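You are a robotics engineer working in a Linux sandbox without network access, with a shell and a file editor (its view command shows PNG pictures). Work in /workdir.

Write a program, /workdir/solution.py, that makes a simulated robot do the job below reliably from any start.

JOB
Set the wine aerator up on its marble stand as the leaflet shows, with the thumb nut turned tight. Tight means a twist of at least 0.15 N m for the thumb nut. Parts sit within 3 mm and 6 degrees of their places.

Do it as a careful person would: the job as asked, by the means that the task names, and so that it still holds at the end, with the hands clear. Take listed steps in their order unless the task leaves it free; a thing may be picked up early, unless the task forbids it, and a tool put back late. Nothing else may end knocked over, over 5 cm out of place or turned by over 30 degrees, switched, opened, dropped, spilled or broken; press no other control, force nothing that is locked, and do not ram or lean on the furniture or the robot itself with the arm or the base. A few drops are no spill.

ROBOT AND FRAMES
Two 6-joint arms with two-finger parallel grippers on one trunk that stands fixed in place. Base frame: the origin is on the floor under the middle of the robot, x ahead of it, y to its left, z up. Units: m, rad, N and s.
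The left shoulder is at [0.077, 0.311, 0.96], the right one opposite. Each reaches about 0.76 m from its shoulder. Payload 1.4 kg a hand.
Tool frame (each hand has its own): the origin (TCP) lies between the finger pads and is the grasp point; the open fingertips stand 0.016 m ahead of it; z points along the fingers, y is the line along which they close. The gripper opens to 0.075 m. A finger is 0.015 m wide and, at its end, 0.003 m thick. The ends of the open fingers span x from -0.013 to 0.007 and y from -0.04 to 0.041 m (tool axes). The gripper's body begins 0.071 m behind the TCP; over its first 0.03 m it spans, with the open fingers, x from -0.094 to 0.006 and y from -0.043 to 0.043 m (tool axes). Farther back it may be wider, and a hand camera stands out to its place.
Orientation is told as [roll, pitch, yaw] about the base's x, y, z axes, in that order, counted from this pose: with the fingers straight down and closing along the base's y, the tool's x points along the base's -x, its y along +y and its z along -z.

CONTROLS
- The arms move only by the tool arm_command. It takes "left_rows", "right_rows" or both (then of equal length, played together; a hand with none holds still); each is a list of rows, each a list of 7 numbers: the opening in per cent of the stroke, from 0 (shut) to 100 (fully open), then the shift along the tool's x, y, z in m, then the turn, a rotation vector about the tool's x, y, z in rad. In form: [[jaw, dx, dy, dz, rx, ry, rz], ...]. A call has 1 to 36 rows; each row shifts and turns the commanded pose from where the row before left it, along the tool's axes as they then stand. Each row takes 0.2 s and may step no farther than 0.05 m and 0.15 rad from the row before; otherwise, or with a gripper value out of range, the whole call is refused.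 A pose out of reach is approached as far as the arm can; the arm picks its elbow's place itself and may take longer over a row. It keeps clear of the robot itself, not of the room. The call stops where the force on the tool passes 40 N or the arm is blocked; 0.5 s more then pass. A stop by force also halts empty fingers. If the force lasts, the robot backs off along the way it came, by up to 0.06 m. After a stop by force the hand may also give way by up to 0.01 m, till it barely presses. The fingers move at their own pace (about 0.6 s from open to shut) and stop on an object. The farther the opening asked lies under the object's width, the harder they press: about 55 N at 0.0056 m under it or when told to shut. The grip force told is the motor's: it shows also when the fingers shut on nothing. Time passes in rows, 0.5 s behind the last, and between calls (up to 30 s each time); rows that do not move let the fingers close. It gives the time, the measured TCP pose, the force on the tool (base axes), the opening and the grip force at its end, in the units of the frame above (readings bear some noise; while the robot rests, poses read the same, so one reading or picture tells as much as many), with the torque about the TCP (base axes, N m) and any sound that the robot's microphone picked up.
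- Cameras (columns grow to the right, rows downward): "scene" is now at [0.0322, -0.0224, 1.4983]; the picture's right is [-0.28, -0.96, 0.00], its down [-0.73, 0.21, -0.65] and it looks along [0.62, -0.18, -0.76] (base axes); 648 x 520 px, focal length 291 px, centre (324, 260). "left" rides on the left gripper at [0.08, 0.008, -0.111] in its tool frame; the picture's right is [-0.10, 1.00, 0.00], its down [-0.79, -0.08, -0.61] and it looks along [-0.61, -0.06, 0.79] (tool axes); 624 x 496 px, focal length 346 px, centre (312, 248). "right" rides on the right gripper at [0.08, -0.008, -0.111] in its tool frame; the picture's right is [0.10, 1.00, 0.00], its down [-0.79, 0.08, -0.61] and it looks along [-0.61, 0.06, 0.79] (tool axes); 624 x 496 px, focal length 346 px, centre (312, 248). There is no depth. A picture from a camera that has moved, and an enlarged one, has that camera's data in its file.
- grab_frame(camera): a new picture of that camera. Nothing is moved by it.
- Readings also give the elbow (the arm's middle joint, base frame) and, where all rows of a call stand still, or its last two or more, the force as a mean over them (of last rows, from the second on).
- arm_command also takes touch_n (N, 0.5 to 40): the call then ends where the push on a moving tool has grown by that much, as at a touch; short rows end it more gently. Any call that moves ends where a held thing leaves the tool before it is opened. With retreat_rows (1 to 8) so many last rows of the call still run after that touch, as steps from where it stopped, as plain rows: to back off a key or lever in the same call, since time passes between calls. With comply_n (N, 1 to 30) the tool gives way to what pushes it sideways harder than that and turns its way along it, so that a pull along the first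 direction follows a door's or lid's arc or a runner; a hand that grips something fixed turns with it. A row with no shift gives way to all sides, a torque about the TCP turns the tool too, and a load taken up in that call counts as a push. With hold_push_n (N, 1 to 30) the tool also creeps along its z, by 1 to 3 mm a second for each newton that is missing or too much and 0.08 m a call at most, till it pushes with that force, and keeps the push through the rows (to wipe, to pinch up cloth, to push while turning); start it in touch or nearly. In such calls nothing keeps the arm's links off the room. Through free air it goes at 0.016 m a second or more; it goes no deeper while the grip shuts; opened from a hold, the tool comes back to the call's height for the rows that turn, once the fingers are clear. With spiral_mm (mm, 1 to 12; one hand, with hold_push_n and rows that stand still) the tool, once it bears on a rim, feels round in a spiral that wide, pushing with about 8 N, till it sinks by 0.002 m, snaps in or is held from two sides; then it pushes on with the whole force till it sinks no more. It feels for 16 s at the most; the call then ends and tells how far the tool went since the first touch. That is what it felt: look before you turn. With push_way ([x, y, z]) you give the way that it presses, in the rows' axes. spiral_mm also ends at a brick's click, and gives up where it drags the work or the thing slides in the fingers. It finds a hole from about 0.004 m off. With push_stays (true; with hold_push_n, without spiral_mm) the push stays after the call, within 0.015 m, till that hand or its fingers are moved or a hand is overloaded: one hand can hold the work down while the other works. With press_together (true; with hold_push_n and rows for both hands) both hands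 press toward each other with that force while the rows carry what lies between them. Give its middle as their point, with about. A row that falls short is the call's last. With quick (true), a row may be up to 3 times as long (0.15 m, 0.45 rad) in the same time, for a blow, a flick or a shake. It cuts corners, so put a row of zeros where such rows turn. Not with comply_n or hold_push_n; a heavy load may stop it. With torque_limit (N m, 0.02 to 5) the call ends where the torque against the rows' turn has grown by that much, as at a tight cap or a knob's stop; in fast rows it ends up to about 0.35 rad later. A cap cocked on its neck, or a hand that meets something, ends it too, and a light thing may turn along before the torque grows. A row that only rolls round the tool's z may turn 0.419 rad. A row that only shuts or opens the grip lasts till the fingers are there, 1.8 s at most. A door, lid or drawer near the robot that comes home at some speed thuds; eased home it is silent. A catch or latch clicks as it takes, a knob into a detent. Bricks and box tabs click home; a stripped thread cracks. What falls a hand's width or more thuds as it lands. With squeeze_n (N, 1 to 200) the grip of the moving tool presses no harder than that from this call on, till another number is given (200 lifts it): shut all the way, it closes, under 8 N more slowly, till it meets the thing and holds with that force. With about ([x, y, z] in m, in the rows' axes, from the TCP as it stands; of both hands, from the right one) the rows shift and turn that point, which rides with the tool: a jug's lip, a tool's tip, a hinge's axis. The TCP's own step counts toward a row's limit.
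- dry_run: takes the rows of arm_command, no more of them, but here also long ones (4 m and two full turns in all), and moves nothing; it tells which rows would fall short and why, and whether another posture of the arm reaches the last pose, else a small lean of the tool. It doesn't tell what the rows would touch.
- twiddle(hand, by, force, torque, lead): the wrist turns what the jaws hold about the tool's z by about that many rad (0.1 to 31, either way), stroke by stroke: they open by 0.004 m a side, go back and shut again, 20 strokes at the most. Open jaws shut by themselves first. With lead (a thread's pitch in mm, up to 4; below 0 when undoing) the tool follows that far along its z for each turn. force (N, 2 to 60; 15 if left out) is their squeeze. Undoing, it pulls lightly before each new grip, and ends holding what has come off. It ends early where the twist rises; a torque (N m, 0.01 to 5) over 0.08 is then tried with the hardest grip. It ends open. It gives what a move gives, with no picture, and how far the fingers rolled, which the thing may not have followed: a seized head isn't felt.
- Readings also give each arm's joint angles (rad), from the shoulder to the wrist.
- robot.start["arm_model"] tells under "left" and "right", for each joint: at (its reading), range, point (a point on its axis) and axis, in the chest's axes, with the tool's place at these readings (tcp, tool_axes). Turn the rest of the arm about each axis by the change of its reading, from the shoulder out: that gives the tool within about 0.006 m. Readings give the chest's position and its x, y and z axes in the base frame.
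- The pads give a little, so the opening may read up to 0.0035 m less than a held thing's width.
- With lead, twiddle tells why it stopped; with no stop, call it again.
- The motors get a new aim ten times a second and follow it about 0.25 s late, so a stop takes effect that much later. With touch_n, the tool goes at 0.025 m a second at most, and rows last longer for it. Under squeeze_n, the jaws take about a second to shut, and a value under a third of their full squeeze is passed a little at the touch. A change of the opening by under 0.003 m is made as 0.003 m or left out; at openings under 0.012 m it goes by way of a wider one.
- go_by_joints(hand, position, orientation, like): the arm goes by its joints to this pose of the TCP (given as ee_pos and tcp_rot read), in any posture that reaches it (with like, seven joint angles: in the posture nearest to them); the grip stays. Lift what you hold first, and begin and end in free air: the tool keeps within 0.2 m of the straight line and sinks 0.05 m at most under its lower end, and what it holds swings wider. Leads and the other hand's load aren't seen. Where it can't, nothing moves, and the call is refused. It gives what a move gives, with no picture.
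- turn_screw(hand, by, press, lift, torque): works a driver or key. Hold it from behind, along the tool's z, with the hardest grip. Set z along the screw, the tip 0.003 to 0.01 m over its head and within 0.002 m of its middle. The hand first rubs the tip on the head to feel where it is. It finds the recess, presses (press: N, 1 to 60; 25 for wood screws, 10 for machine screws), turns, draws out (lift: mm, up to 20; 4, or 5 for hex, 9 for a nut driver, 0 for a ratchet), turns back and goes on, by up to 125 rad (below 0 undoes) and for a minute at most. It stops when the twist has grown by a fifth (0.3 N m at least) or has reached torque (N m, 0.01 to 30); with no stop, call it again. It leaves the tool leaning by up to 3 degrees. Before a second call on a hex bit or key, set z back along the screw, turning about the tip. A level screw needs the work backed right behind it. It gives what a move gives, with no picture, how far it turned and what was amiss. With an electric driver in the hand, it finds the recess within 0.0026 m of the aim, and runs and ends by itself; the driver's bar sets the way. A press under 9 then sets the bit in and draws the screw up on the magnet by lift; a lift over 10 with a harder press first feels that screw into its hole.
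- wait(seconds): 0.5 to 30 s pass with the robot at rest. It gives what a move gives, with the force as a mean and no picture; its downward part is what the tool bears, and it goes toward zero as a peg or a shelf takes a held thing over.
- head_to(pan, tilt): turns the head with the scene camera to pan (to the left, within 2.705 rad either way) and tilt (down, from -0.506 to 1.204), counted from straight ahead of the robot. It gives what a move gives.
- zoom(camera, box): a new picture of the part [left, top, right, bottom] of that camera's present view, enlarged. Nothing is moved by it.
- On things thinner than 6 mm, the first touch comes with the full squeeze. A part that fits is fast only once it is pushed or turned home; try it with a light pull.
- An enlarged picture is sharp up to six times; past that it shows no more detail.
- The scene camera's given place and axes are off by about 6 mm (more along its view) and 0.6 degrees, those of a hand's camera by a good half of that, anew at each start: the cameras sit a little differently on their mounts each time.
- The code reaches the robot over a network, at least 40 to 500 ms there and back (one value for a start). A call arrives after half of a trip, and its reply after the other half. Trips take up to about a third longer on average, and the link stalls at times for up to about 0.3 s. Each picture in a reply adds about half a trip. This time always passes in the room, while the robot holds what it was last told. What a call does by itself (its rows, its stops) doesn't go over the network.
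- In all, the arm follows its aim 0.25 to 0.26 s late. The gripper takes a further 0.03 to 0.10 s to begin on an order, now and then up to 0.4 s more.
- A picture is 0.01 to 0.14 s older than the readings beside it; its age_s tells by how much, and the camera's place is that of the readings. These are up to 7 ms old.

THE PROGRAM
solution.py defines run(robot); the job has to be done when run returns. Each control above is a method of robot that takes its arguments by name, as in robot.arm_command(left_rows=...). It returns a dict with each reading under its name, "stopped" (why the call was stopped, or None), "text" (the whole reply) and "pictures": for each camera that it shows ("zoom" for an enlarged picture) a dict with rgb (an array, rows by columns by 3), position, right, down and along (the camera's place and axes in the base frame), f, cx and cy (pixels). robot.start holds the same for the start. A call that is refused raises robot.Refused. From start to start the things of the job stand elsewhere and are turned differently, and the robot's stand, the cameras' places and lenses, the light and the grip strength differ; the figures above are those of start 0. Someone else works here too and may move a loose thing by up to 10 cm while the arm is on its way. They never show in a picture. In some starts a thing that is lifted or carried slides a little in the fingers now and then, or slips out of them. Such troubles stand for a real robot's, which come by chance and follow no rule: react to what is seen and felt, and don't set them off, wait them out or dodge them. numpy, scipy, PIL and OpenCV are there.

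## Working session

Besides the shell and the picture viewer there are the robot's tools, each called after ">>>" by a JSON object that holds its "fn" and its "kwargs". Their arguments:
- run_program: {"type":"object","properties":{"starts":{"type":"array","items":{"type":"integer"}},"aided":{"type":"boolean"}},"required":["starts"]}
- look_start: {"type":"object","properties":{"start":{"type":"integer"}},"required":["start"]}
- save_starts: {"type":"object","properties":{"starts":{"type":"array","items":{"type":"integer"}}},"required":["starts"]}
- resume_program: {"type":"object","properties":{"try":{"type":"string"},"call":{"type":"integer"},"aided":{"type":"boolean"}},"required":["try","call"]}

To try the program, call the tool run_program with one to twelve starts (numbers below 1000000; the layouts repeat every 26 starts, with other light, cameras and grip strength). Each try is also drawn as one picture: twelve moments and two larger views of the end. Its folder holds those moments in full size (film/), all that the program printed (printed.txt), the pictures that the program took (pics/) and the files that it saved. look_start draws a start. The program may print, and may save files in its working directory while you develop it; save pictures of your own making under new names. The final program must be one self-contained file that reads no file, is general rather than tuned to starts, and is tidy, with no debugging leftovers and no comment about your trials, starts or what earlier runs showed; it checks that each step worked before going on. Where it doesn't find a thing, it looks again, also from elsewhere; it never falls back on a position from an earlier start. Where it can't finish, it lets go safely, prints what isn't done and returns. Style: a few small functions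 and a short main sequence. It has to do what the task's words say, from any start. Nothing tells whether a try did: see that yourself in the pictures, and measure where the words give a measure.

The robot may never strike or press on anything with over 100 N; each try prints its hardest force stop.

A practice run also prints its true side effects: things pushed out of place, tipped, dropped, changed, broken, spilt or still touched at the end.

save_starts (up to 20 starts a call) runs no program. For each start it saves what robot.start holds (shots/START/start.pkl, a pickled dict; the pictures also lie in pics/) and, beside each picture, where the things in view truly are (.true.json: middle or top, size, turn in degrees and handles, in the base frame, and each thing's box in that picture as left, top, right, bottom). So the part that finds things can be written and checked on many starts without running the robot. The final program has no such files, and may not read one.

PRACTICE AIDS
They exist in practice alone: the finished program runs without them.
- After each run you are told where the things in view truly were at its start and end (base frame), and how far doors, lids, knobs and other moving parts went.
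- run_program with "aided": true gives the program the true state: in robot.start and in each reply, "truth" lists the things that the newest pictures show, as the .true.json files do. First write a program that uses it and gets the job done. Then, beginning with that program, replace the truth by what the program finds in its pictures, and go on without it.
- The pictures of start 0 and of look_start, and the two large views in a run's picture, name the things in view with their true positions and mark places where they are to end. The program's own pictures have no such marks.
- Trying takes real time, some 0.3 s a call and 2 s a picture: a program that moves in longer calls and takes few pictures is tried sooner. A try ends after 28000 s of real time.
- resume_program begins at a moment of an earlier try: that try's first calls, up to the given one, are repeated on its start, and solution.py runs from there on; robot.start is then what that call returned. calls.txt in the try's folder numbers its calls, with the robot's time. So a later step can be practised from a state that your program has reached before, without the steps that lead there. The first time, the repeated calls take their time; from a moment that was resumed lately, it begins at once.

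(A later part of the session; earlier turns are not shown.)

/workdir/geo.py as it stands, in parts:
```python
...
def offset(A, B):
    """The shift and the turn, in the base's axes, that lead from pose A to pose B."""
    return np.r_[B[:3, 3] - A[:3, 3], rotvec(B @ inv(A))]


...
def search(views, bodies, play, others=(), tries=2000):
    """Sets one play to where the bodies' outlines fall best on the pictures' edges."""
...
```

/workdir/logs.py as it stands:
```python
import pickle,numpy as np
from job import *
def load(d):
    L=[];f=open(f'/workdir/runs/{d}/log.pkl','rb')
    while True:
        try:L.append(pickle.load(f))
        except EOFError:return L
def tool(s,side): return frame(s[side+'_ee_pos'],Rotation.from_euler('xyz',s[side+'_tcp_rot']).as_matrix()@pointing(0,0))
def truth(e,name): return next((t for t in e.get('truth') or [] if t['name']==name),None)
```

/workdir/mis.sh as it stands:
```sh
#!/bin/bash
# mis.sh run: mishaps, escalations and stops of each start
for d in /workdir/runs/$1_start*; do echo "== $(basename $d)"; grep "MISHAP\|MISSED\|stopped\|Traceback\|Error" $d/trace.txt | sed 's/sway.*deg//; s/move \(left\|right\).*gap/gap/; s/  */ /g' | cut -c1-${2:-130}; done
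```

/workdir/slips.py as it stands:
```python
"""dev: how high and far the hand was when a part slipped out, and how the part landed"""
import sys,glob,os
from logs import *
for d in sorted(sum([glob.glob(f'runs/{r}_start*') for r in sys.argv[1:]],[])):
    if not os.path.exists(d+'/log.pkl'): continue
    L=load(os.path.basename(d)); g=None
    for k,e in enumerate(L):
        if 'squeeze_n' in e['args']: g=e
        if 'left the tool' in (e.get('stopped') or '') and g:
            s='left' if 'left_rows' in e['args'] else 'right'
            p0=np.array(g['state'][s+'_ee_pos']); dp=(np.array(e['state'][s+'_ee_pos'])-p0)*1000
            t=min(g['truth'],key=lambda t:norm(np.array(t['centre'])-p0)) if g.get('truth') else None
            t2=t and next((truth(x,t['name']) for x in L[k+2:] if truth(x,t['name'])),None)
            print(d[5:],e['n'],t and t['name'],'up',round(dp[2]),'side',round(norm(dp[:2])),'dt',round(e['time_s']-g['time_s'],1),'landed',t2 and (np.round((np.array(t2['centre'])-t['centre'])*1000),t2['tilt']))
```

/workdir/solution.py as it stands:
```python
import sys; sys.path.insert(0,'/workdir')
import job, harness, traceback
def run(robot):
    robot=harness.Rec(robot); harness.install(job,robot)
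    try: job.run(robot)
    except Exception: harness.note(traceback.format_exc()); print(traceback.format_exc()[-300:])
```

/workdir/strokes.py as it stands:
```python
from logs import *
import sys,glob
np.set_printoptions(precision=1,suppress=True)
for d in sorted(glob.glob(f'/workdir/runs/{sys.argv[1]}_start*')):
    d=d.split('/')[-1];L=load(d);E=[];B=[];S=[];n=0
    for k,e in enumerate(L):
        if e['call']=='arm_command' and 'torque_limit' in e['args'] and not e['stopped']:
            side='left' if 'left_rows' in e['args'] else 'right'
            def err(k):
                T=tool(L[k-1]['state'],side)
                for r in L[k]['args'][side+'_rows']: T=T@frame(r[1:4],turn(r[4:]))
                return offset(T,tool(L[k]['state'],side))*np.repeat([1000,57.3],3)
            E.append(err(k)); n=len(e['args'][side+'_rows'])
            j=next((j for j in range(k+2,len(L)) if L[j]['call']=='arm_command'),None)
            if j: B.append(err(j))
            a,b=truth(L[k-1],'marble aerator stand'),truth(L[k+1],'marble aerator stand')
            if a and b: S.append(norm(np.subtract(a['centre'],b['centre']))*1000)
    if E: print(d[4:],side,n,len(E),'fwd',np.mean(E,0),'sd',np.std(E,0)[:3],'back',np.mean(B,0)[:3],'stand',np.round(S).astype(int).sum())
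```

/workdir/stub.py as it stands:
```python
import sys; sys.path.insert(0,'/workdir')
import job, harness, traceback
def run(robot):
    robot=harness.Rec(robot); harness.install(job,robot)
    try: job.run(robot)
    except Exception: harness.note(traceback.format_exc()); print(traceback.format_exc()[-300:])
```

>>> {"fn": "run_program", "kwargs": {"starts": [130,131,132,133,134,135,136,137,138,139,140,141], "aided": true}}

```text
start 130: the program ran to its end; ended at 630 s after 365 calls; force stops 0; side effects: none; picture: runs/049_start130/film.png
truly, at the start (base frame, m): marble aerator stand middle [0.508, -0.005, 0.88], turned -90.0 degrees; drip cup middle [0.413, 0.125, 0.778], turned -90.0 degrees; ring arm middle [0.518, 0.17, 0.779], turned -90.0 degrees; wine aerator middle [0.417, -0.202, 0.819], turned 158.0 degrees; sediment sieve middle [0.519, -0.187, 0.781], turned 6.0 degrees; thumb nut middle [0.372, -0.006, 0.778], turned 147.0 degrees
truly, at the end (base frame, m): marble aerator stand middle [0.511, -0.007, 0.88], turned -91.0 degrees; drip cup middle [0.511, -0.031, 0.798], turned -46.0 degrees; ring arm middle [0.511, -0.001, 0.969], turned -91.0 degrees; wine aerator middle [0.51, -0.032, 0.957], turned 141.0 degrees; sediment sieve middle [0.511, -0.032, 1.005], turned -11.0 degrees; thumb nut middle [0.511, 0.043, 0.988], turned 163.0 degrees
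truly, parts that move: middle table drawer slides from 0 (shut) to 330 (open) mm: 0 at the start, 0 to 0 on the way, 0 at the end; right table drawer slides from 0 (shut) to 330 (open) mm: 0 at the start, 0 to 0 on the way, 0 at the end

start 131: the program ran to its end; ended at 689 s after 363 calls; force stops 0; side effects: none; picture: runs/049_start131/film.png
truly, at the start (base frame, m): marble aerator stand middle [0.458, 0.045, 0.88], turned -90.0 degrees; drip cup middle [0.363, 0.175, 0.778], turned -90.0 degrees; ring arm middle [0.468, 0.22, 0.779], turned -90.0 degrees; wine aerator middle [0.423, -0.083, 0.819], turned -113.0 degrees; sediment sieve middle [0.364, -0.206, 0.78], turned 53.0 degrees; thumb nut middle [0.307, 0.108, 0.772], turned 19.0 degrees; black work board middle [0.418, 0.05, 0.796], turned -90.0 degrees; aerator leaflet middle [0.628, 0.04, 0.893], turned -90.0 degrees; tumbler middle [0.63, -0.46, 0.806], turned -90.0 degrees; dip dish middle [0.62, -0.31, 0.78], turned -90.0 degrees
truly, at the end (base frame, m): marble aerator stand middle [0.46, 0.043, 0.88], turned -91.0 degrees; drip cup middle [0.46, 0.018, 0.798], turned -62.0 degrees; ring arm middle [0.461, 0.049, 0.969], turned -91.0 degrees; wine aerator middle [0.46, 0.019, 0.957], turned -99.0 degrees; sediment sieve middle [0.459, 0.019, 1.005], turned 160.0 degrees; thumb nut middle [0.461, 0.093, 0.988], turned -122.0 degrees; black work board middle [0.419, 0.049, 0.796], turned -90.0 degrees
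truly, parts that move: middle table drawer slides from 0 (shut) to 330 (open) mm: 0 at the start, 0 to 0 on the way, 0 at the end

start 132: the program ran to its end; ended at 601 s after 363 calls; force stops 0; side effects: none; picture: runs/049_start132/film.png
truly, at the start (base frame, m): marble aerator stand middle [0.469, -0.033, 0.88], turned -45.0 degrees; drip cup middle [0.362, 0.088, 0.778], turned 89.0 degrees; ring arm middle [0.336, 0.193, 0.779], turned 46.0 degrees; wine aerator middle [0.378, -0.085, 0.819], turned 66.0 degrees; sediment sieve middle [0.609, -0.225, 0.781], turned -87.0 degrees; thumb nut middle [0.257, 0.052, 0.778], turned -45.0 degrees; black work board middle [0.437, -0.058, 0.796], turned -45.0 degrees; record brush middle [0.382, 0.311, 0.771], turned -53.0 degrees; aerator leaflet middle [0.592, 0.083, 0.893], turned -45.0 degrees; coaster middle [0.283, 0.41, 0.763], turned -35.0 degrees; screw cap middle [0.692, 0.16, 1.127], turned 135.0 degrees; whisky bottle middle [0.544, 0.424, 0.911], turned -57.0 degrees; bottle stopper middle [0.456, 0.506, 1.073], turned -35.0 degrees; whisky bottle middle [0.456, 0.506, 0.943], turned -35.0 degrees
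truly, at the end (base frame, m): marble aerator stand middle [0.47, -0.034, 0.88], turned -45.0 degrees; drip cup middle [0.489, -0.052, 0.798], turned 90.0 degrees; ring arm middle [0.466, -0.031, 0.969], turned -45.0 degrees; wine aerator middle [0.488, -0.051, 0.957], turned 112.0 degrees; sediment sieve middle [0.488, -0.052, 1.005], turned -74.0 degrees; thumb nut middle [0.435, 0.001, 0.988], turned -103.0 degrees; coaster middle [0.283, 0.41, 0.763], turned -35.0 degrees; record brush middle [0.382, 0.311, 0.771], turned -53.0 degrees; coaster middle [0.198, 0.495, 0.763], turned -45.0 degrees; whisky bottle middle [0.456, 0.506, 0.943], turned -35.0 degrees; bottle stopper middle [0.544, 0.424, 1.009], turned -57.0 degrees; whisky bottle middle [0.544, 0.424, 0.911], turned -57.0 degrees; black work board middle [0.438, -0.058, 0.796], turned -45.0 degrees
truly, parts that move: power and volume knob turns from 0 (shut) to 240 (open) degrees: -0 at the start, -0 to -0 on the way, -0 at the end; pickup head turns from -9 (shut) to 2 (open) degrees: -4.1 at the start, -4.1 to -4.1 on the way, -4.1 at the end

start 133: the program ran to its end; ended at 731 s after 428 calls; force stops 0; side effects: none; picture: runs/049_start133/film.png
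truly, at the start (base frame, m): marble aerator stand middle [0.505, -0.073, 0.88], turned -90.0 degrees; drip cup middle [0.409, 0.016, 0.778], turned -96.0 degrees; ring arm middle [0.491, 0.11, 0.779], turned 96.0 degrees; wine aerator middle [0.498, -0.226, 0.819], turned 175.0 degrees; sediment sieve middle [0.387, -0.108, 0.781], turned -95.0 degrees; thumb nut middle [0.415, 0.137, 0.778], turned -90.0 degrees; black work board middle [0.465, -0.068, 0.796], turned -90.0 degrees; aerator leaflet middle [0.678, -0.01, 0.893], turned -90.0 degrees
truly, at the end (base frame, m): marble aerator stand middle [0.505, -0.073, 0.88], turned -90.0 degrees; drip cup middle [0.506, -0.099, 0.798], turned -111.0 degrees; ring arm middle [0.505, -0.068, 0.969], turned -91.0 degrees; wine aerator middle [0.504, -0.099, 0.957], turned -155.0 degrees; sediment sieve middle [0.503, -0.099, 1.005], turned -96.0 degrees; thumb nut middle [0.506, -0.023, 0.988], turned -132.0 degrees; black work board middle [0.465, -0.068, 0.796], turned -90.0 degrees
truly, parts that move: middle table drawer slides from 0 (shut) to 330 (open) mm: 0 at the start, 0 to 0 on the way, 0 at the end

start 134: the program ran to its end; ended at 692 s after 412 calls; force stops 0; side effects: none; picture: runs/049_start134/film.png
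truly, at the start (base frame, m): marble aerator stand middle [0.54, -0.033, 0.88], turned -45.0 degrees; drip cup middle [0.383, 0.019, 0.778], turned 165.0 degrees; ring arm middle [0.423, 0.098, 0.779], turned -45.0 degrees; wine aerator middle [0.581, -0.266, 0.819], turned 30.0 degrees; sediment sieve middle [0.483, -0.168, 0.781], turned -60.0 degrees; thumb nut middle [0.404, -0.081, 0.778], turned -110.0 degrees; record brush middle [0.453, 0.311, 0.771], turned -53.0 degrees; black work board middle [0.508, -0.058, 0.796], turned -45.0 degrees; coaster middle [0.354, 0.41, 0.763], turned -35.0 degrees; aerator leaflet middle [0.663, 0.083, 0.893], turned -45.0 degrees
truly, at the end (base frame, m): marble aerator stand middle [0.541, -0.035, 0.88], turned -45.0 degrees; drip cup middle [0.558, -0.053, 0.798], turned 163.0 degrees; ring arm middle [0.537, -0.031, 0.969], turned -46.0 degrees; wine aerator middle [0.557, -0.053, 0.957], turned 63.0 degrees; sediment sieve middle [0.556, -0.053, 1.005], turned -45.0 degrees; thumb nut middle [0.506, 0.001, 0.988], turned -124.0 degrees; coaster middle [0.354, 0.41, 0.763], turned -35.0 degrees; coaster middle [0.269, 0.495, 0.763], turned -45.0 degrees; record brush middle [0.453, 0.311, 0.771], turned -53.0 degrees; bottle stopper middle [0.527, 0.506, 1.073], turned -35.0 degrees; whisky bottle middle [0.527, 0.506, 0.943], turned -35.0 degrees; bottle stopper middle [0.615, 0.424, 1.009], turned -57.0 degrees; whisky bottle middle [0.615, 0.424, 0.911], turned -57.0 degrees
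truly, parts that move: middle table drawer slides from 0 (shut) to 330 (open) mm: 0 at the start, 0 to 0 on the way, 0 at the end; speed knob turns from 0 (shut) to 60 (open) degrees: 60 at the start, 60 to 60 on the way, 60 at the end; power and volume knob turns from 0 (shut) to 240 (open) degrees: -0 at the start, -0 to -0 on the way, -0 at the end
A step failed: the ring arm is not where it was

start 135: the program ran to its end; ended at 598 s after 378 calls; force stops 0; side effects: none; picture: runs/049_start135/film.png
truly, at the start (base frame, m): marble aerator stand middle [0.508, -0.005, 0.88], turned -90.0 degrees; drip cup middle [0.399, 0.074, 0.778], turned -112.0 degrees; ring arm middle [0.518, 0.17, 0.779], turned -90.0 degrees; wine aerator middle [0.395, -0.049, 0.819], turned 67.0 degrees; sediment sieve middle [0.53, -0.181, 0.781], turned -4.0 degrees; thumb nut middle [0.558, 0.261, 0.771], turned -92.0 degrees; black work board middle [0.468, 0.0, 0.796], turned -90.0 degrees
truly, at the end (base frame, m): marble aerator stand middle [0.51, -0.006, 0.88], turned -91.0 degrees; drip cup middle [0.51, -0.03, 0.798], turned -41.0 degrees; ring arm middle [0.51, 0.0, 0.969], turned -91.0 degrees; wine aerator middle [0.509, -0.03, 0.957], turned 50.0 degrees; sediment sieve middle [0.508, -0.03, 1.005], turned 10.0 degrees; thumb nut middle [0.511, 0.044, 0.988], turned -153.0 degrees
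truly, parts that move: middle table drawer slides from 0 (shut) to 330 (open) mm: 0 at the start, 0 to 0 on the way, 0 at the end; left table drawer slides from 0 (shut) to 330 (open) mm: 0 at the start, 0 to 0 on the way, 0 at the end

start 136: the program ran to its end; ended at 622 s after 346 calls; force stops 0; side effects: none; picture: runs/049_start136/film.png
truly, at the start (base frame, m): marble aerator stand middle [0.469, 0.108, 0.88], turned -45.0 degrees; drip cup middle [0.323, 0.063, 0.778], turned 137.0 degrees; ring arm middle [0.352, 0.239, 0.779], turned -45.0 degrees; wine aerator middle [0.433, -0.017, 0.819], turned -174.0 degrees; sediment sieve middle [0.574, -0.103, 0.781], turned 138.0 degrees; thumb nut middle [0.276, 0.18, 0.778], turned 129.0 degrees; record brush middle [0.382, 0.453, 0.771], turned -53.0 degrees; black work board middle [0.437, 0.083, 0.796], turned -45.0 degrees; aerator leaflet middle [0.592, 0.225, 0.893], turned -45.0 degrees; coaster middle [0.283, 0.552, 0.763], turned -35.0 degrees; screw cap middle [0.699, 0.308, 0.975], turned 135.0 degrees; screw cap middle [0.693, 0.302, 1.127], turned 135.0 degrees; whisky bottle middle [0.544, 0.566, 0.911], turned -57.0 degrees; middle table drawer middle [0.504, 0.151, 0.639], slid to 0.0 (shut 0.0, open 0.33); bottle stopper middle [0.456, 0.647, 1.073], turned -35.0 degrees; whisky bottle middle [0.456, 0.647, 0.943], turned -35.0 degrees
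truly, at the end (base frame, m): marble aerator stand middle [0.47, 0.107, 0.88], turned -45.0 degrees; drip cup middle [0.488, 0.09, 0.798], turned -150.0 degrees; ring arm middle [0.466, 0.111, 0.969], turned -46.0 degrees; wine aerator middle [0.487, 0.088, 0.957], turned -161.0 degrees; sediment sieve middle [0.487, 0.088, 1.005], turned 138.0 degrees; thumb nut middle [0.435, 0.143, 0.988], turned 86.0 degrees; record brush middle [0.382, 0.453, 0.771], turned -53.0 degrees; coaster middle [0.283, 0.552, 0.763], turned -35.0 degrees; coaster middle [0.198, 0.636, 0.763], turned -45.0 degrees; bottle stopper middle [0.544, 0.566, 1.009], turned -57.0 degrees; bottle stopper middle [0.456, 0.647, 1.073], turned -35.0 degrees; whisky bottle middle [0.456, 0.647, 0.943], turned -35.0 degrees; black work board middle [0.437, 0.083, 0.796], turned -45.0 degrees; aerator leaflet middle [0.592, 0.225, 0.893], turned -45.0 degrees; whisky bottle middle [0.544, 0.566, 0.911], turned -57.0 degrees
truly, parts that move: middle table drawer slides from 0 (shut) to 330 (open) mm: 0 at the start, 0 to 0 on the way, 0 at the end; power and volume knob turns from 0 (shut) to 240 (open) degrees: -0 at the start, -0 to -0 on the way, -0 at the end

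start 137: the program ran to its end; ended at 793 s after 454 calls; force stops 0; side effects: none; picture: runs/049_start137/film.png
truly, at the start (base frame, m): marble aerator stand middle [0.557, 0.018, 0.88], turned -86.0 degrees; drip cup middle [0.427, 0.004, 0.778], turned -147.0 degrees; ring arm middle [0.568, 0.22, 0.779], turned -90.0 degrees; wine aerator middle [0.422, -0.107, 0.819], turned -115.0 degrees; sediment sieve middle [0.492, -0.207, 0.779], turned 128.0 degrees; thumb nut middle [0.468, 0.255, 0.778], turned -90.0 degrees; black work board middle [0.518, 0.05, 0.796], turned -90.0 degrees
truly, at the end (base frame, m): marble aerator stand middle [0.558, 0.019, 0.88], turned -85.0 degrees; drip cup middle [0.561, -0.005, 0.798], turned -165.0 degrees; ring arm middle [0.557, 0.025, 0.969], turned -85.0 degrees; wine aerator middle [0.559, -0.005, 0.957], turned -111.0 degrees; sediment sieve middle [0.558, -0.005, 1.005], turned -160.0 degrees; thumb nut middle [0.554, 0.069, 0.988], turned -112.0 degrees
truly, parts that move: middle table drawer slides from 0 (shut) to 330 (open) mm: 0 at the start, 0 to 0 on the way, 0 at the end; right table drawer slides from 0 (shut) to 330 (open) mm: 0 at the start, 0 to 0 on the way, 0 at the end
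A step failed: the drip cup is not where it was

start 138: the program ran to its end; ended at 710 s after 388 calls; force stops 0; side effects: none; picture: runs/049_start138/film.png
truly, at the start (base frame, m): marble aerator stand middle [0.49, -0.06, 0.88], turned -45.0 degrees; drip cup middle [0.331, -0.036, 0.778], turned -45.0 degrees; ring arm middle [0.373, 0.071, 0.779], turned -45.0 degrees; wine aerator middle [0.471, -0.193, 0.819], turned -83.0 degrees; sediment sieve middle [0.576, -0.308, 0.781], turned 120.0 degrees; thumb nut middle [0.367, -0.089, 0.778], turned 38.0 degrees; record brush middle [0.417, 0.276, 0.771], turned -53.0 degrees; black work board middle [0.459, -0.085, 0.796], turned -45.0 degrees; coaster middle [0.318, 0.375, 0.763], turned -35.0 degrees; aerator leaflet middle [0.628, 0.048, 0.893], turned -45.0 degrees; bottle stopper middle [0.58, 0.389, 1.009], turned -57.0 degrees
truly, at the end (base frame, m): marble aerator stand middle [0.492, -0.061, 0.88], turned -44.0 degrees; drip cup middle [0.509, -0.078, 0.798], turned -90.0 degrees; ring arm middle [0.488, -0.058, 0.969], turned -45.0 degrees; wine aerator middle [0.509, -0.079, 0.957], turned -4.0 degrees; sediment sieve middle [0.508, -0.079, 1.005], turned 135.0 degrees; thumb nut middle [0.456, -0.026, 0.988], turned 27.0 degrees; coaster middle [0.318, 0.375, 0.763], turned -35.0 degrees; coaster middle [0.233, 0.46, 0.763], turned -45.0 degrees; bottle stopper middle [0.491, 0.47, 1.073], turned -35.0 degrees; record brush middle [0.417, 0.276, 0.771], turned -53.0 degrees; whisky bottle middle [0.491, 0.47, 0.943], turned -35.0 degrees; bottle stopper middle [0.58, 0.389, 1.009], turned -57.0 degrees; whisky bottle middle [0.58, 0.389, 0.911], turned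 -57.0 degrees; black work board middle [0.459, -0.085, 0.796], turned -45.0 degrees; record player middle [0.381, 0.704, 0.858], turned -45.0 degrees; turntable platter middle [0.36, 0.747, 0.891], turned to -0.0 degrees (shut 0.0, open 360.0)
truly, parts that move: pickup head turns from -9 (shut) to 2 (open) degrees: -4.1 at the start, -4.1 to -4.1 on the way, -4.1 at the end; middle table drawer slides from 0 (shut) to 330 (open) mm: 0 at the start, 0 to 0 on the way, 0 at the end; power and volume knob turns from 0 (shut) to 240 (open) degrees: -0 at the start, -0 to -0 on the way, -0 at the end; turntable platter turns from 0 (shut) to 360 (open) degrees: -0 at the start, -0 to -0 on the way, -0 at the end
A step failed: stopped in row 7 (right hand): the held thing left the tool; the commanded pose is now the measured one

start 139: the program ran to its end; ended at 620 s after 358 calls; force stops 0; side effects: none; picture: runs/049_start139/film.png
truly, at the start (base frame, m): marble aerator stand middle [0.504, 0.036, 0.88], turned -90.0 degrees; drip cup middle [0.384, 0.077, 0.778], turned -94.0 degrees; ring arm middle [0.515, 0.211, 0.779], turned -90.0 degrees; wine aerator middle [0.502, -0.118, 0.819], turned 110.0 degrees; sediment sieve middle [0.459, -0.218, 0.778], turned 9.0 degrees; thumb nut middle [0.454, 0.214, 0.778], turned 162.0 degrees
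truly, at the end (base frame, m): marble aerator stand middle [0.507, 0.035, 0.88], turned -92.0 degrees; drip cup middle [0.507, 0.01, 0.798], turned -137.0 degrees; ring arm middle [0.507, 0.04, 0.969], turned -92.0 degrees; wine aerator middle [0.506, 0.011, 0.957], turned 137.0 degrees; sediment sieve middle [0.507, 0.011, 1.005], turned 96.0 degrees; thumb nut middle [0.509, 0.085, 0.988], turned 146.0 degrees; black work board middle [0.465, 0.041, 0.796], turned -90.0 degrees
truly, parts that move: middle table drawer slides from 0 (shut) to 330 (open) mm: 0 at the start, 0 to 0 on the way, 0 at the end; left table drawer slides from 0 (shut) to 330 (open) mm: 0 at the start, 0 to 0 on the way, 0 at the end; right table drawer slides from 0 (shut) to 330 (open) mm: 0 at the start, 0 to 0 on the way, 0 at the end

start 140: the program ran to its end; ended at 653 s after 363 calls; force stops 0; side effects: none; picture: runs/049_start140/film.png
truly, at the start (base frame, m): marble aerator stand middle [0.458, 0.045, 0.88], turned -90.0 degrees; drip cup middle [0.357, 0.131, 0.778], turned 91.0 degrees; ring arm middle [0.468, 0.22, 0.779], turned -90.0 degrees; wine aerator middle [0.465, -0.114, 0.819], turned 160.0 degrees; sediment sieve middle [0.371, -0.199, 0.781], turned 99.0 degrees; thumb nut middle [0.341, 0.032, 0.778], turned -70.0 degrees; black work board middle [0.418, 0.05, 0.796], turned -90.0 degrees; aerator leaflet middle [0.628, 0.04, 0.893], turned -90.0 degrees; tumbler middle [0.63, -0.46, 0.806], turned -90.0 degrees; dip dish middle [0.62, -0.31, 0.78], turned -90.0 degrees; right table drawer middle [0.513, -0.537, 0.639], slid to 0.0 (shut 0.0, open 0.33)
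truly, at the end (base frame, m): marble aerator stand middle [0.46, 0.044, 0.88], turned -91.0 degrees; drip cup middle [0.461, 0.02, 0.798], turned 120.0 degrees; ring arm middle [0.461, 0.05, 0.969], turned -91.0 degrees; wine aerator middle [0.461, 0.019, 0.957], turned 176.0 degrees; sediment sieve middle [0.461, 0.02, 1.005], turned 129.0 degrees; thumb nut middle [0.461, 0.094, 0.988], turned -54.0 degrees; black work board middle [0.419, 0.05, 0.796], turned -90.0 degrees
truly, parts that move: right table drawer slides from 0 (shut) to 330 (open) mm: 0 at the start, 0 to 0 on the way, 0 at the end; middle table drawer slides from 0 (shut) to 330 (open) mm: 0 at the start, 0 to 0 on the way, 0 at the end

start 141: the program ran to its end; ended at 764 s after 430 calls; force stops 0; side effects: none; picture: runs/049_start141/film.png
truly, at the start (base frame, m): marble aerator stand middle [0.467, 0.035, 0.88], turned -45.0 degrees; drip cup middle [0.534, -0.081, 0.778], turned -122.0 degrees; ring arm middle [0.341, 0.164, 0.779], turned 118.0 degrees; wine aerator middle [0.343, -0.022, 0.819], turned -91.0 degrees; sediment sieve middle [0.491, -0.185, 0.781], turned 75.0 degrees; thumb nut middle [0.255, 0.121, 0.778], turned -45.0 degrees; black work board middle [0.435, 0.01, 0.796], turned -45.0 degrees; record brush middle [0.382, 0.382, 0.771], turned -53.0 degrees; aerator leaflet middle [0.592, 0.154, 0.893], turned -45.0 degrees; coaster middle [0.283, 0.481, 0.763], turned -35.0 degrees; screw cap middle [0.693, 0.231, 1.127], turned 135.0 degrees; middle table drawer middle [0.504, 0.08, 0.639], slid to 0.0 (shut 0.0, open 0.33); whisky bottle middle [0.544, 0.495, 0.911], turned -57.0 degrees
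truly, at the end (base frame, m): marble aerator stand middle [0.468, 0.034, 0.88], turned -45.0 degrees; drip cup middle [0.486, 0.017, 0.798], turned -95.0 degrees; ring arm middle [0.464, 0.037, 0.969], turned -46.0 degrees; wine aerator middle [0.486, 0.017, 0.957], turned -89.0 degrees; sediment sieve middle [0.486, 0.017, 1.005], turned 59.0 degrees; thumb nut middle [0.433, 0.069, 0.988], turned -104.0 degrees; record brush middle [0.382, 0.382, 0.771], turned -53.0 degrees; coaster middle [0.283, 0.481, 0.763], turned -35.0 degrees; coaster middle [0.198, 0.566, 0.763], turned -45.0 degrees; whisky bottle middle [0.456, 0.576, 0.943], turned -35.0 degrees; bottle stopper middle [0.544, 0.495, 1.009], turned -57.0 degrees; whisky bottle middle [0.544, 0.495, 0.911], turned -57.0 degrees; aerator leaflet middle [0.592, 0.154, 0.893], turned -45.0 degrees
truly, parts that move: middle table drawer slides from 0 (shut) to 330 (open) mm: 0 at the start, 0 to 0 on the way, 0 at the end; speed knob turns from 0 (shut) to 60 (open) degrees: 60 at the start, 60 to 60 on the way, 60 at the end; power and volume knob turns from 0 (shut) to 240 (open) degrees: -0 at the start, -0 to -0 on the way, -0 at the end
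A step failed: stopped in row 7 (left hand): the held thing left the tool; the commanded pose is now the measured one
A step failed: stopped in row 6 (left hand): the held thing left the tool; the commanded pose is now the measured one
```

```bash
cd /workdir && head -3 solution.py && ./mis.sh 049 150 && python slips.py 049 && python t17.py 049 && python strokes.py 049
```

```text
import sys; sys.path.insert(0,'/workdir')
import job, harness, traceback
def run(robot):
== 049_start130
[285 504s] gap 0.0265 stopped in row 17 (left hand): the torque grew by the amount asked; the commanded pose is now the measured one
[293 518s] gap 0.0265 stopped in row 11 (left hand): the torque grew by the amount asked; the commanded pose is now the measured one
[301 527s] gap 0.0265 stopped in row 3 (left hand): the torque grew by the amount asked; the commanded pose is now the measured one
== 049_start131
[83 140s] fit left x1.8 nut0.41 MISSED
[281 539s] gap 0.0265 stopped in row 20 (left hand): the torque grew by the amount asked; the commanded pose is now the measured one
[289 560s] gap 0.0267 stopped in row 27 (left hand): the torque grew by the amount asked; the commanded pose is now the measured one
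[297 575s] gap 0.0265 stopped in row 15 (left hand): the torque grew by the amount asked; the commanded pose is now the measured one
== 049_start132
[279 481s] gap 0.0264 stopped in row 14 (left hand): the torque grew by the amount asked; the commanded pose is now the measured one
[287 491s] gap 0.0264 stopped in row 3 (left hand): the torque grew by the amount asked; the commanded pose is now the measured one
[295 500s] gap 0.0264 stopped in row 3 (left hand): the torque grew by the amount asked; the commanded pose is now the measured one
== 049_start133
[342 596s] gap 0.0265 stopped in row 6 (left hand): the torque grew by the amount asked; the commanded pose is now the measured one
[350 608s] gap 0.0265 stopped in row 7 (left hand): the torque grew by the amount asked; the commanded pose is now the measured one
[358 619s] gap 0.0265 stopped in row 7 (left hand): the torque grew by the amount asked; the commanded pose is now the measured one
== 049_start134
[47 86s] fit right x1.2 arm0.15 MISSED
[48 86s] fit right x1.0 arm0.23 MISSED
[49 86s] MISHAP the ring arm is not where it was
[57 104s] fit scene x6.0 arm0.02 MISSED
[58 104s] fit scene x5.1 arm0.04 MISSED
[331 563s] gap 0.0265 stopped in row 4 (left hand): the torque grew by the amount asked; the commanded pose is now the measured one
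[339 577s] gap 0.0267 stopped in row 17 (left hand): the torque grew by the amount asked; the commanded pose is now the measured one
[347 589s] gap 0.0267 stopped in row 9 (left hand): the torque grew by the amount asked; the commanded pose is now the measured one
== 049_start135
[292 475s] gap 0.0264 stopped in row 18 (left hand): the torque grew by the amount asked; the commanded pose is now the measured one
[300 489s] gap 0.0264 stopped in row 12 (left hand): the torque grew by the amount asked; the commanded pose is now the measured one
[308 501s] gap 0.0264 stopped in row 12 (left hand): the torque grew by the amount asked; the commanded pose is now the measured one
== 049_start136
[269 493s] gap 0.0266 stopped in row 17 (left hand): the torque grew by the amount asked; the commanded pose is now the measured one
[277 508s] gap 0.0266 stopped in row 11 (left hand): the torque grew by the amount asked; the commanded pose is now the measured one
[285 521s] gap 0.0266 stopped in row 11 (left hand): the torque grew by the amount asked; the commanded pose is now the measured one
== 049_start137
[17 46s] fit left x1.5 cup0.18 MISSED
[18 46s] fit left x1.0 cup0.44 MISSED
[19 46s] MISHAP the drip cup is not where it was
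[26 65s] fit scene x6.0 cup0.15 MISSED
[27 65s] fit scene x6.0 cup0.14 MISSED
[360 634s] gap 0.0264 stopped in row 7 (left hand): the torque grew by the amount asked; the commanded pose is now the measured one
[368 644s] gap 0.0266 stopped in row 3 (left hand): the torque grew by the amount asked; the commanded pose is now the measured one
[376 654s] gap 0.0266 stopped in row 3 (left hand): the torque grew by the amount asked; the commanded pose is now the measured one
== 049_start138
[284 540s] gap 0.0269 stopped in row 13 (left hand): the torque grew by the amount asked; the commanded pose is now the measured one
[292 552s] gap 0.0265 stopped in row 3 (left hand): the torque grew by the amount asked; the commanded pose is now the measured one
[300 562s] gap 0.0265 stopped in row 3 (left hand): the torque grew by the amount asked; the commanded pose is now the measured one
[317 592s] gap 0.0179 stopped in row 7 (right hand): the held thing left the tool; the commanded pose is now the measured one
[317 592s] MISHAP stopped in row 7 (right hand): the held thing left the tool; the commanded pose is now the measured one
== 049_start139
[276 484s] gap 0.0265 stopped in row 15 (left hand): the torque grew by the amount asked; the commanded pose is now the measured one
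[284 500s] gap 0.0267 stopped in row 12 (left hand): the torque grew by the amount asked; the commanded pose is now the measured one
[292 513s] gap 0.0265 stopped in row 13 (left hand): the torque grew by the amount asked; the commanded pose is now the measured one
== 049_start140
[272 505s] gap 0.0264 stopped in row 17 (left hand): the torque grew by the amount asked; the commanded pose is now the measured one
[280 517s] gap 0.0264 stopped in row 3 (left hand): the torque grew by the amount asked; the commanded pose is now the measured one
[288 526s] gap 0.0266 stopped in row 3 (left hand): the torque grew by the amount asked; the commanded pose is now the measured one
== 049_start141
[17 44s] fit right x1.6 cup0.14 MISSED
[299 549s] gap 0.0264 stopped in row 16 (left hand): the torque grew by the amount asked; the commanded pose is now the measured one
[307 564s] gap 0.0264 stopped in row 10 (left hand): the torque grew by the amount asked; the commanded pose is now the measured one
[315 576s] gap 0.0264 stopped in row 11 (left hand): the torque grew by the amount asked; the commanded pose is now the measured one
[333 606s] gap 0.0156 stopped in row 7 (left hand): the held thing left the tool; the commanded pose is now the measured one
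[333 606s] MISHAP stopped in row 7 (left hand): the held thing left the tool; the commanded pose is now the measured one
[355 641s] gap 0 stopped in row 6 (left hand): the held thing left the tool; the commanded pose is now the measured one
[355 641s] MISHAP stopped in row 6 (left hand): the held thing left the tool; the commanded pose is now the measured one
049_start138 317 wine aerator up 71 side 1 dt 2.8 landed (array([-2.,  0.,  0.]), 0)
049_start141 333 wine aerator up 73 side 2 dt 2.8 landed (array([-2.,  0.,  0.]), 0)
049_start141 355 wine aerator up 54 side 1 dt 3.0 landed (array([-1.,  1.,  0.]), 0)
049_start130 -90.0 cup -59>-68(z100)>42 | arm 41>34(z255)>34 | nut -105>-105(z35)>32 | aera -54>-54(z129)>39 | siev 49>38(z273)>38
049_start131 -90.0 cup -60>-60(z28)>37 | arm 45>39(z250)>39 | nut -120>-120(z20)>35 | aera 1>1(z133)>40 | siev -59>-59(z30)>38
049_start132 -45.0 cup 49>41(z58)>41 | arm 56>-53(z183)>39 | nut -53>-53(z22)>39 | aera -65>-65(z126)>39 | siev 1>1(z28)>32
049_start133 -90.0 cup -62>-62(z29)>37 | arm 46>-4(z222)>35 | nut -57>-57(z28)>36 | aera 27>27(z131)>40 | siev -83>-83(z38)>38
049_start134 -45.0 cup -36>-46(z56)>43 | arm -39>-39(z51)>40 | nut -101>-101(z35)>32 | aera -98>-98(z131)>39 | siev -98>-98(z39)>37
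049_start135 -90.0 cup -71>-71(z25)>41 | arm 45>41(z244)>41 | nut 87>39(z247)>41 | aera -79>-79(z127)>36 | siev 56>35(z268)>35
049_start136 -45.0 cup -109>-109(z33)>29 | arm 49>38(z253)>38 | nut -54>-54(z33)>37 | aera -85>-85(z141)>34 | siev -40>-40(z38)>36
049_start137 -90.0 cup -54>-54(z22)>40 | arm 46>38(z238)>38 | nut -54>-54(z16)>39 | aera -98>-98(z122)>45 | siev -26>-26(z26)>40
049_start138 -45.0 cup -57>-73(z105)>42 | arm 46>39(z252)>39 | nut -73>-73(z30)>38 | aera -66>-66(z129)>33 | siev -81>-81(z36)>34
049_start139 -90.0 cup -93>-93(z39)>34 | nut 26>26(z46)>38 | nut -14>-14(z26)>40 | aera 29>25(z293)>35 | siev -10>-10(z38)>37
049_start140 -90.0 cup -62>-73(z49)>36 | arm 44>32(z249)>32 | nut -76>-76(z29)>35 | aera 44>40(z283)>40 | siev -47>-47(z40)>39
049_start141 -45.0 cup -2>-2(z22)>39 | arm -12>-12(z44)>45 | nut -54>-54(z22)>36 | aera -92>-92(z127)>36 | siev -101>-101(z26)>33
start130 left 18 21 fwd [ 0.9  1.2 -0.2  0.4 -0.2  0.3] sd [0.2 0.6 1.1] back [-0.3 -2.7  1.3] stand 4
start131 left 20 19 fwd [ 0.5  1.7  0.4  0.3 -0.   0.4] sd [0.4 1.  1.4] back [-0.1 -1.6  0.2] stand 4
start132 left 19 20 fwd [-0.5  0.   0.6  0.  -0.   0.1] sd [0.4 0.7 1.2] back [ 0.9 -2.1  0.9] stand 3
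start133 left 16 24 fwd [ 0.1  1.6 -0.9  0.7  0.1  0.3] sd [0.4 0.6 1.3] back [ 0.3 -1.8  2.1] stand 0
start134 left 16 24 fwd [ 0.5  0.3  0.8  0.1 -0.2  0.1] sd [0.4 0.5 0.9] back [-0.4 -2.   1.1] stand 4
start135 left 18 21 fwd [ 0.4  0.8  0.2  0.4 -0.   0.1] sd [0.3 0.5 1.2] back [-0.  -1.8  1.4] stand 3
start136 left 20 19 fwd [ 1.2  2.   0.2  0.5 -0.4  0.3] sd [0.5 1.  1.5] back [-0.3 -1.9  0.7] stand 2
start137 left 14 27 fwd [-0.   1.  -0.6  0.5 -0.   0.4] sd [0.2 0.6 1.4] back [ 0.3 -1.   1.7] stand 3
start138 left 18 21 fwd [-0.   0.5  0.3  0.1 -0.4  0. ] sd [0.4 0.7 1.2] back [ 0.7 -1.5  1.2] stand 3
start139 left 19 20 fwd [-0.6  0.6  0.5  0.1 -0.  -0.1] sd [0.4 0.7 1.3] back [ 1.6 -3.   0.8] stand 4
start140 left 20 19 fwd [-0.6  0.5 -0.   0.1  0.   0.1] sd [0.3 0.7 1. ] back [ 0.1 -1.7  0.9] stand 3
start141 left 20 19 fwd [-0.4  0.6  0.5  0.1 -0.2  0.2] sd [0.3 0.8 1.5] back [ 1.1 -2.5  0.5] stand 2
```

```bash
cd /workdir && df -h . | tail -1; du -sh runs; diff <(cat old/v44/job.py old/v44/cell.py old/v44/arms.py old/v44/seeing.py) <(cat job.py cell.py arms.py seeing.py) && echo same; grep -c . runs/049_start1*/trace.txt | head -3; for d in runs/049_start*; do echo $(basename $d) $(grep -h "plan" $d/trace.txt | awk '{print $(NF-4)":"$(NF-3)":"$(NF-2) ($NF=="True"?"R":"")}'); done
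```

```text
/dev/vda        252G   16G   67G  19% /
14G	runs
same
runs/049_start130/trace.txt:540
runs/049_start131/trace.txt:531
runs/049_start132/trace.txt:537
049_start130 cup:right:1.076 arm:left:0.5017 nut:left:0.7544 aerator:right:0.4192 sieve:right:0.5091
049_start131 cup:left:1.257 arm:left:0.4905 nut:left:0.6241 nut:right:1.741 aerator:right:0.3223 sieve:right:0.5144
049_start132 cup:right:1.176 arm:left:0.846 nut:right:1.309 nut:right:0.9298 aerator:right:0.5842 sieve:right:0.4661
049_start133 cup:right:1.168 arm:left:1.571R arm:left:0.8895 nut:right:0.7765 aerator:right:0.2949 sieve:right:0.4809
049_start134 cup:right:1.083 arm:right:0.4188 arm:right:0.6846 nut:left:0.7061 aerator:right:0.8048 sieve:right:0.4768
049_start135 cup:right:1.208 arm:left:0.6038 nut:left:0.612 aerator:right:0.3354 sieve:right:0.5157
049_start136 cup:left:1.395 arm:left:0.6589 nut:right:0.8808 aerator:left:0.3176 sieve:right:0.7711
049_start137 cup:left:1.21 cup:right:1.22 arm:left:0.6624 nut:left:0.8149 aerator:right:0.6171 sieve:right:0.6842
049_start138 cup:right:1.306 arm:right:0.4554 nut:left:0.7001 aerator:right:0.5733 aerator:right:0.8105 sieve:right:0.4647
049_start139 cup:right:1.132 arm:left:0.4814 arm:left:0.579 nut:left:0.7446 aerator:right:0.3126 sieve:right:0.6205
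049_start140 cup:left:1.119 arm:left:0.4835 nut:left:0.7604 aerator:right:0.2737 sieve:left:0.452
049_start141 cup:right:2.737 cup:right:1.623 arm:left:1.691R arm:left:0.7606 nut:right:0.8099 aerator:left:0.3921 aerator:left:0.5462 aerator:right:0.5843 sieve:right:0.5819
```

```bash
cd /workdir && cat t15.py; cat > t19.py <<'E'
"""dev: the last strokes: rows, true turn of the nut, tool turn, torque"""
from logs import *
import sys,glob,re
for d in sorted(sum([glob.glob(f'/workdir/runs/{a}_start*') for a in sys.argv[1:]],[])):
    L=load(d.split('/')[-1]); K=[k for k,e in enumerate(L) if e['call']=='arm_command' and 'torque_limit' in e['args']]
    out=[]
    for k in K[-4:]:
        e=L[k]; s='left' if 'left_rows' in e['args'] else 'right'
        y=lambda j,n='thumb nut':truth(L[j],n)['yaw']
        w=lambda a:(a+180)%360-180
        m=re.search(r'row (\d+)',e['stopped'] or ''); rows=np.array(e['args'][s+'_rows'])
        tz=np.degrees(offset(tool(L[k-1]['state'],s),tool(e['state'],s))[5])
        out.append(f"r{m[1] if m else '-'}/{len(rows)} tool{-tz:.0f} nut{-w(y(k)-y(k-1)):.0f},{-w(y(k+1)-y(k-1)):.0f} T{L[k-1]['state'][s+'_torque'][2]:.2f}>{e['state'][s+'_torque'][2]:.2f}")
    print(d[14:],' | '.join(out))
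E
python t19.py 049 042
```

```text
"""dev: per stroke: tool (as read) relative to where it gripped, and the stand's true walk"""
from logs import *
import sys
np.set_printoptions(precision=1,suppress=True,linewidth=200)
L=load(sys.argv[1])
for k,e in enumerate(L):
    if e['call']=='arm_command' and 'torque_limit' in e['args'] and not e['stopped']:
        side='left' if 'left_rows' in e['args'] else 'right'
        T=tool(L[k-1]['state'],side); pad=np.array([-0.002,0,0.006]); p0=carry(T,pad)
        for r in e['args'][side+'_rows']: T=T@frame(r[1:4],turn(r[4:]))
        P=lambda j:carry(tool(L[j]['state'],side),pad)*1000
        a,b=truth(L[k-3],'marble aerator stand'),truth(L[k+1],'marble aerator stand')
        print(k,'grip',P(k-1)-P(k-2),'cmd',(carry(T,pad)-p0)*1000,'got',P(k)-P(k-1),'open',P(k+1)-P(k),'stand',np.subtract(b['centre'],a['centre'])[:2]*1000,b['yaw']-a['yaw'])
042_start27 r-/20 tool109 nut109,109 T0.07>0.07 | r20/20 tool101 nut96,96 T0.10>-0.10 | r10/29 tool13 nut1,1 T0.13>0.00 | r10/29 tool13 nut1,1 T0.06>0.04
042_start31 r-/18 tool99 nut99,99 T0.08>0.04 | r16/18 tool80 nut78,78 T-0.02>-0.08 | r5/28 tool5 nut4,4 T0.08>-0.04 | r3/29 tool2 nut2,2 T0.18>0.09
042_start35 r-/18 tool99 nut98,98 T0.01>0.08 | r17/18 tool90 nut88,88 T0.10>-0.10 | r10/28 tool13 nut3,3 T0.13>0.05 | r3/28 tool1 nut-0,-0 T0.14>-0.08
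042_start45 r-/20 tool110 nut110,110 T0.09>0.09 | r18/20 tool94 nut95,95 T0.06>-0.21 | r3/29 tool1 nut1,1 T0.07>-0.10 | r3/29 tool1 nut2,2 T0.06>-0.11
042_start46 r-/20 tool110 nut110,110 T0.06>0.07 | r20/20 tool102 nut100,100 T0.10>-0.22 | r5/28 tool6 nut1,1 T0.07>0.10 | r8/28 tool9 nut-0,-0 T0.14>-0.02
042_start74 r-/20 tool110 nut110,110 T0.04>0.11 | r19/20 tool97 nut95,95 T0.03>-0.13 | r3/28 tool2 nut2,2 T0.14>0.04 | r3/29 tool1 nut2,2 T0.14>-0.04
042_start77 r-/19 tool105 nut104,104 T0.08>0.11 | r19/19 tool99 nut99,99 T0.10>-0.17 | r7/29 tool8 nut-0,-0 T0.10>0.08 | r7/29 tool9 nut1,1 T0.05>-0.04
042_start92 r-/16 tool90 nut90,90 T0.06>0.30 | r3/16 tool8 nut9,9 T0.07>-0.31 | r3/29 tool1 nut-0,-0 T0.15>0.00 | r8/29 tool9 nut1,1 T0.08>-0.13
049_start130 r-/18 tool99 nut98,98 T0.05>0.06 | r17/18 tool90 nut89,89 T0.08>-0.09 | r11/29 tool13 nut1,1 T0.12>0.08 | r3/28 tool1 nut-0,-0 T0.07>-0.09
049_start131 r-/20 tool109 nut109,109 T0.02>0.08 | r20/20 tool100 nut95,95 T0.06>-0.06 | r27/29 tool37 nut6,6 T0.15>-0.06 | r15/29 tool20 nut1,1 T0.18>0.03
049_start132 r-/19 tool105 nut104,104 T0.08>0.05 | r14/19 tool74 nut73,73 T0.10>-0.09 | r3/28 tool1 nut-0,-0 T0.05>-0.15 | r3/29 tool3 nut-0,-0 T0.11>0.00
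049_start133 r-/16 tool88 nut88,88 T0.11>0.11 | r6/16 tool27 nut26,26 T0.09>-0.10 | r7/29 tool8 nut1,1 T0.07>0.01 | r7/29 tool9 nut-0,-0 T0.06>0.02
049_start134 r-/16 tool91 nut90,90 T0.09>0.09 | r4/16 tool18 nut17,17 T0.09>-0.01 | r17/28 tool22 nut4,4 T0.13>-0.06 | r9/29 tool10 nut1,1 T0.14>-0.18
049_start135 r-/18 tool100 nut100,100 T0.11>0.07 | r18/18 tool98 nut91,91 T0.06>-0.07 | r12/29 tool15 nut5,5 T0.13>0.06 | r12/29 tool16 nut1,1 T0.13>0.05
049_start136 r-/20 tool109 nut110,110 T0.05>0.12 | r17/20 tool89 nut88,88 T0.11>-0.12 | r11/29 tool13 nut3,3 T0.10>0.02 | r11/29 tool13 nut1,1 T0.12>0.03
049_start137 r-/14 tool79 nut79,79 T0.06>0.10 | r7/14 tool35 nut30,30 T0.06>-0.07 | r3/29 tool2 nut2,2 T0.03>-0.20 | r3/28 tool2 nut2,2 T0.17>-0.04
049_start138 r-/18 tool99 nut98,98 T0.03>0.03 | r13/18 tool65 nut62,62 T0.07>-0.16 | r3/29 tool1 nut-0,-1 T0.06>-0.29 | r3/28 tool2 nut1,1 T0.12>0.02
049_start139 r-/19 tool105 nut105,105 T0.06>0.09 | r15/19 tool75 nut72,72 T0.04>-0.17 | r12/29 tool16 nut3,3 T0.15>0.05 | r13/29 tool17 nut1,1 T0.13>0.10
049_start140 r-/20 tool110 nut110,110 T0.10>0.07 | r17/20 tool87 nut87,87 T0.04>-0.26 | r3/28 tool1 nut-0,-0 T0.06>-0.13 | r3/29 tool1 nut-0,-0 T0.15>-0.15
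049_start141 r-/20 tool110 nut110,110 T0.06>0.03 | r16/20 tool83 nut83,83 T0.05>-0.11 | r10/28 tool13 nut2,2 T0.10>-0.11 | r11/28 tool15 nut1,1 T0.17>0.08
```

```bash
cd /workdir && cat > t20.py <<'E'
"""dev: the nut's whole true turn against the stand"""
from logs import *
import sys,glob,re
for d in sorted(sum([glob.glob(f'/workdir/runs/{a}_start*') for a in sys.argv[1:]],[])):
    L=load(d.split('/')[-1]); K=[k for k,e in enumerate(L) if e['call']=='arm_command' and 'torque_limit' in e['args']]
    if not K: continue
    Y=[(truth(e,'thumb nut')['yaw']-truth(e,'ring arm')['yaw']) for e in L[K[0]-3:K[-1]+3] if truth(e,'thumb nut') and truth(e,'ring arm')]
    Y=np.degrees(np.unwrap(np.radians(Y))); r=[re.search(r'row (\d+)',L[k]['stopped'] or 'row 0')[1] for k in K[-3:]]
    print(d[14:],round(Y[0]-Y[-1]),r,'grip',max(L[k]['state'].get('left_gripper_force',0) for k in K))
E
python t20.py 049 042 039 038; python - <<'E'
from logs import *
L=load('042_start45'); K=[k for k,e in enumerate(L) if e['call']=='arm_command' and 'torque_limit' in e['args']]
print(L[K[-1]]['text'][:900]); print(truth(L[K[-1]],'thumb nut'))
E
```

```text
038_start25 2175 ['16', '10', '10'] grip 53.5
038_start48 2173 ['18', '3', '3'] grip 54.7
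038_start50 2175 ['17', '3', '3'] grip 53.5
038_start66 2189 ['5', '4', '4'] grip 51.8
038_start73 2176 ['17', '3', '3'] grip 58.6
038_start92 2173 ['4', '4', '3'] grip 51.4
038_start93 2170 ['14', '7', '7'] grip 58.5
038_start96 2173 ['6', '4', '3'] grip 59.6
039_start40 2174 ['3', '8', '9'] grip 51.5
039_start42 2173 ['5', '3', '3'] grip 55.5
039_start44 2174 ['5', '3', '3'] grip 59.4
039_start47 2176 ['17', '3', '3'] grip 58.9
039_start51 2174 ['17', '15', '3'] grip 53.5
039_start66 2177 ['3', '9', '9'] grip 51.7
039_start96 2172 ['8', '4', '3'] grip 59.6
042_start27 2173 ['20', '10', '10'] grip 54.6
042_start31 2174 ['16', '5', '3'] grip 55.4
042_start35 2173 ['17', '10', '3'] grip 56.5
042_start45 2174 ['18', '3', '3'] grip 58.7
042_start46 2173 ['20', '5', '8'] grip 50.7
042_start74 2174 ['19', '3', '3'] grip 54.5
042_start77 2174 ['19', '7', '7'] grip 0.2
042_start92 2175 ['3', '3', '8'] grip 52.0
049_start130 2173 ['17', '11', '3'] grip 55.9
049_start131 2176 ['20', '27', '15'] grip 54.6
049_start132 2172 ['14', '3', '3'] grip 52.5
049_start133 2171 ['6', '7', '7'] grip 53.7
049_start134 2174 ['4', '17', '9'] grip 51.7
049_start135 2189 ['18', '12', '12'] grip 55.5
049_start136 2173 ['17', '11', '11'] grip 57.5
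049_start137 2174 ['7', '3', '3'] grip 54.6
049_start138 2171 ['13', '3', '3'] grip 60.4
049_start139 2174 ['15', '12', '13'] grip 56.7
049_start140 2172 ['17', '3', '3'] grip 60.7
049_start141 2173 ['16', '10', '11'] grip 51.7
time_s: 578.9
left_ee_pos: [0.3951, 0.174, 1.0018]
left_tcp_rot: [-0.004, -0.711, 0.419]
left_force: [-3.6, 3.3, 0.2]
left_torque: [-0.01, -0.13, -0.11]
left_finger_gap: 0.0265
left_gripper_force: 58.1
left_joint angles: [0.531, 0.012, 0.0, 1.805, 0.857, 2.128, 0.812]
left_elbow: [0.08, 0.288, 1.2239]
right_ee_pos: [0.2224, -0.3292, 1.0111]
right_tcp_rot: [-0.005, -0.223, -0.171]
right_force: [0.1, -0.2, 0.4]
right_torque: [-0.03, 0.01, 0.0]
right_finger_gap: 0.075
right_gripper_force: 0.1
right_joint angles: [-0.173, -0.435, 0.0, 2.023, 1.33, 1.576, 0.0]
right_elbow: [-0.0302, -0.284, 1.199]
left joints allow a turn about the tool's z of: [2.967, -1.222]
chest position: [-0.0001, -0.0001, 0.9599]
chest axes: [[1.0, 0.0, 0.0], [0.0, 1.0, 0.0], [0.0, 0.0, 1.0]]
head pan, tilt: [0.0, 0.949]
stopped in row 3 (left hand): the torque grew by the amount asked; the commanded pose is now the mea
{'name': 'thumb nut', 'centre': [0.4, 0.178, 0.988], 'size': [0.028, 0.028, 0.018], 'yaw': -167.0, 'tilt': 0, 'foot_top_z': [0.979, 0.997]}
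```

```bash
cd /workdir; cmp stub.py solution.py
```

```text
(no output)
```

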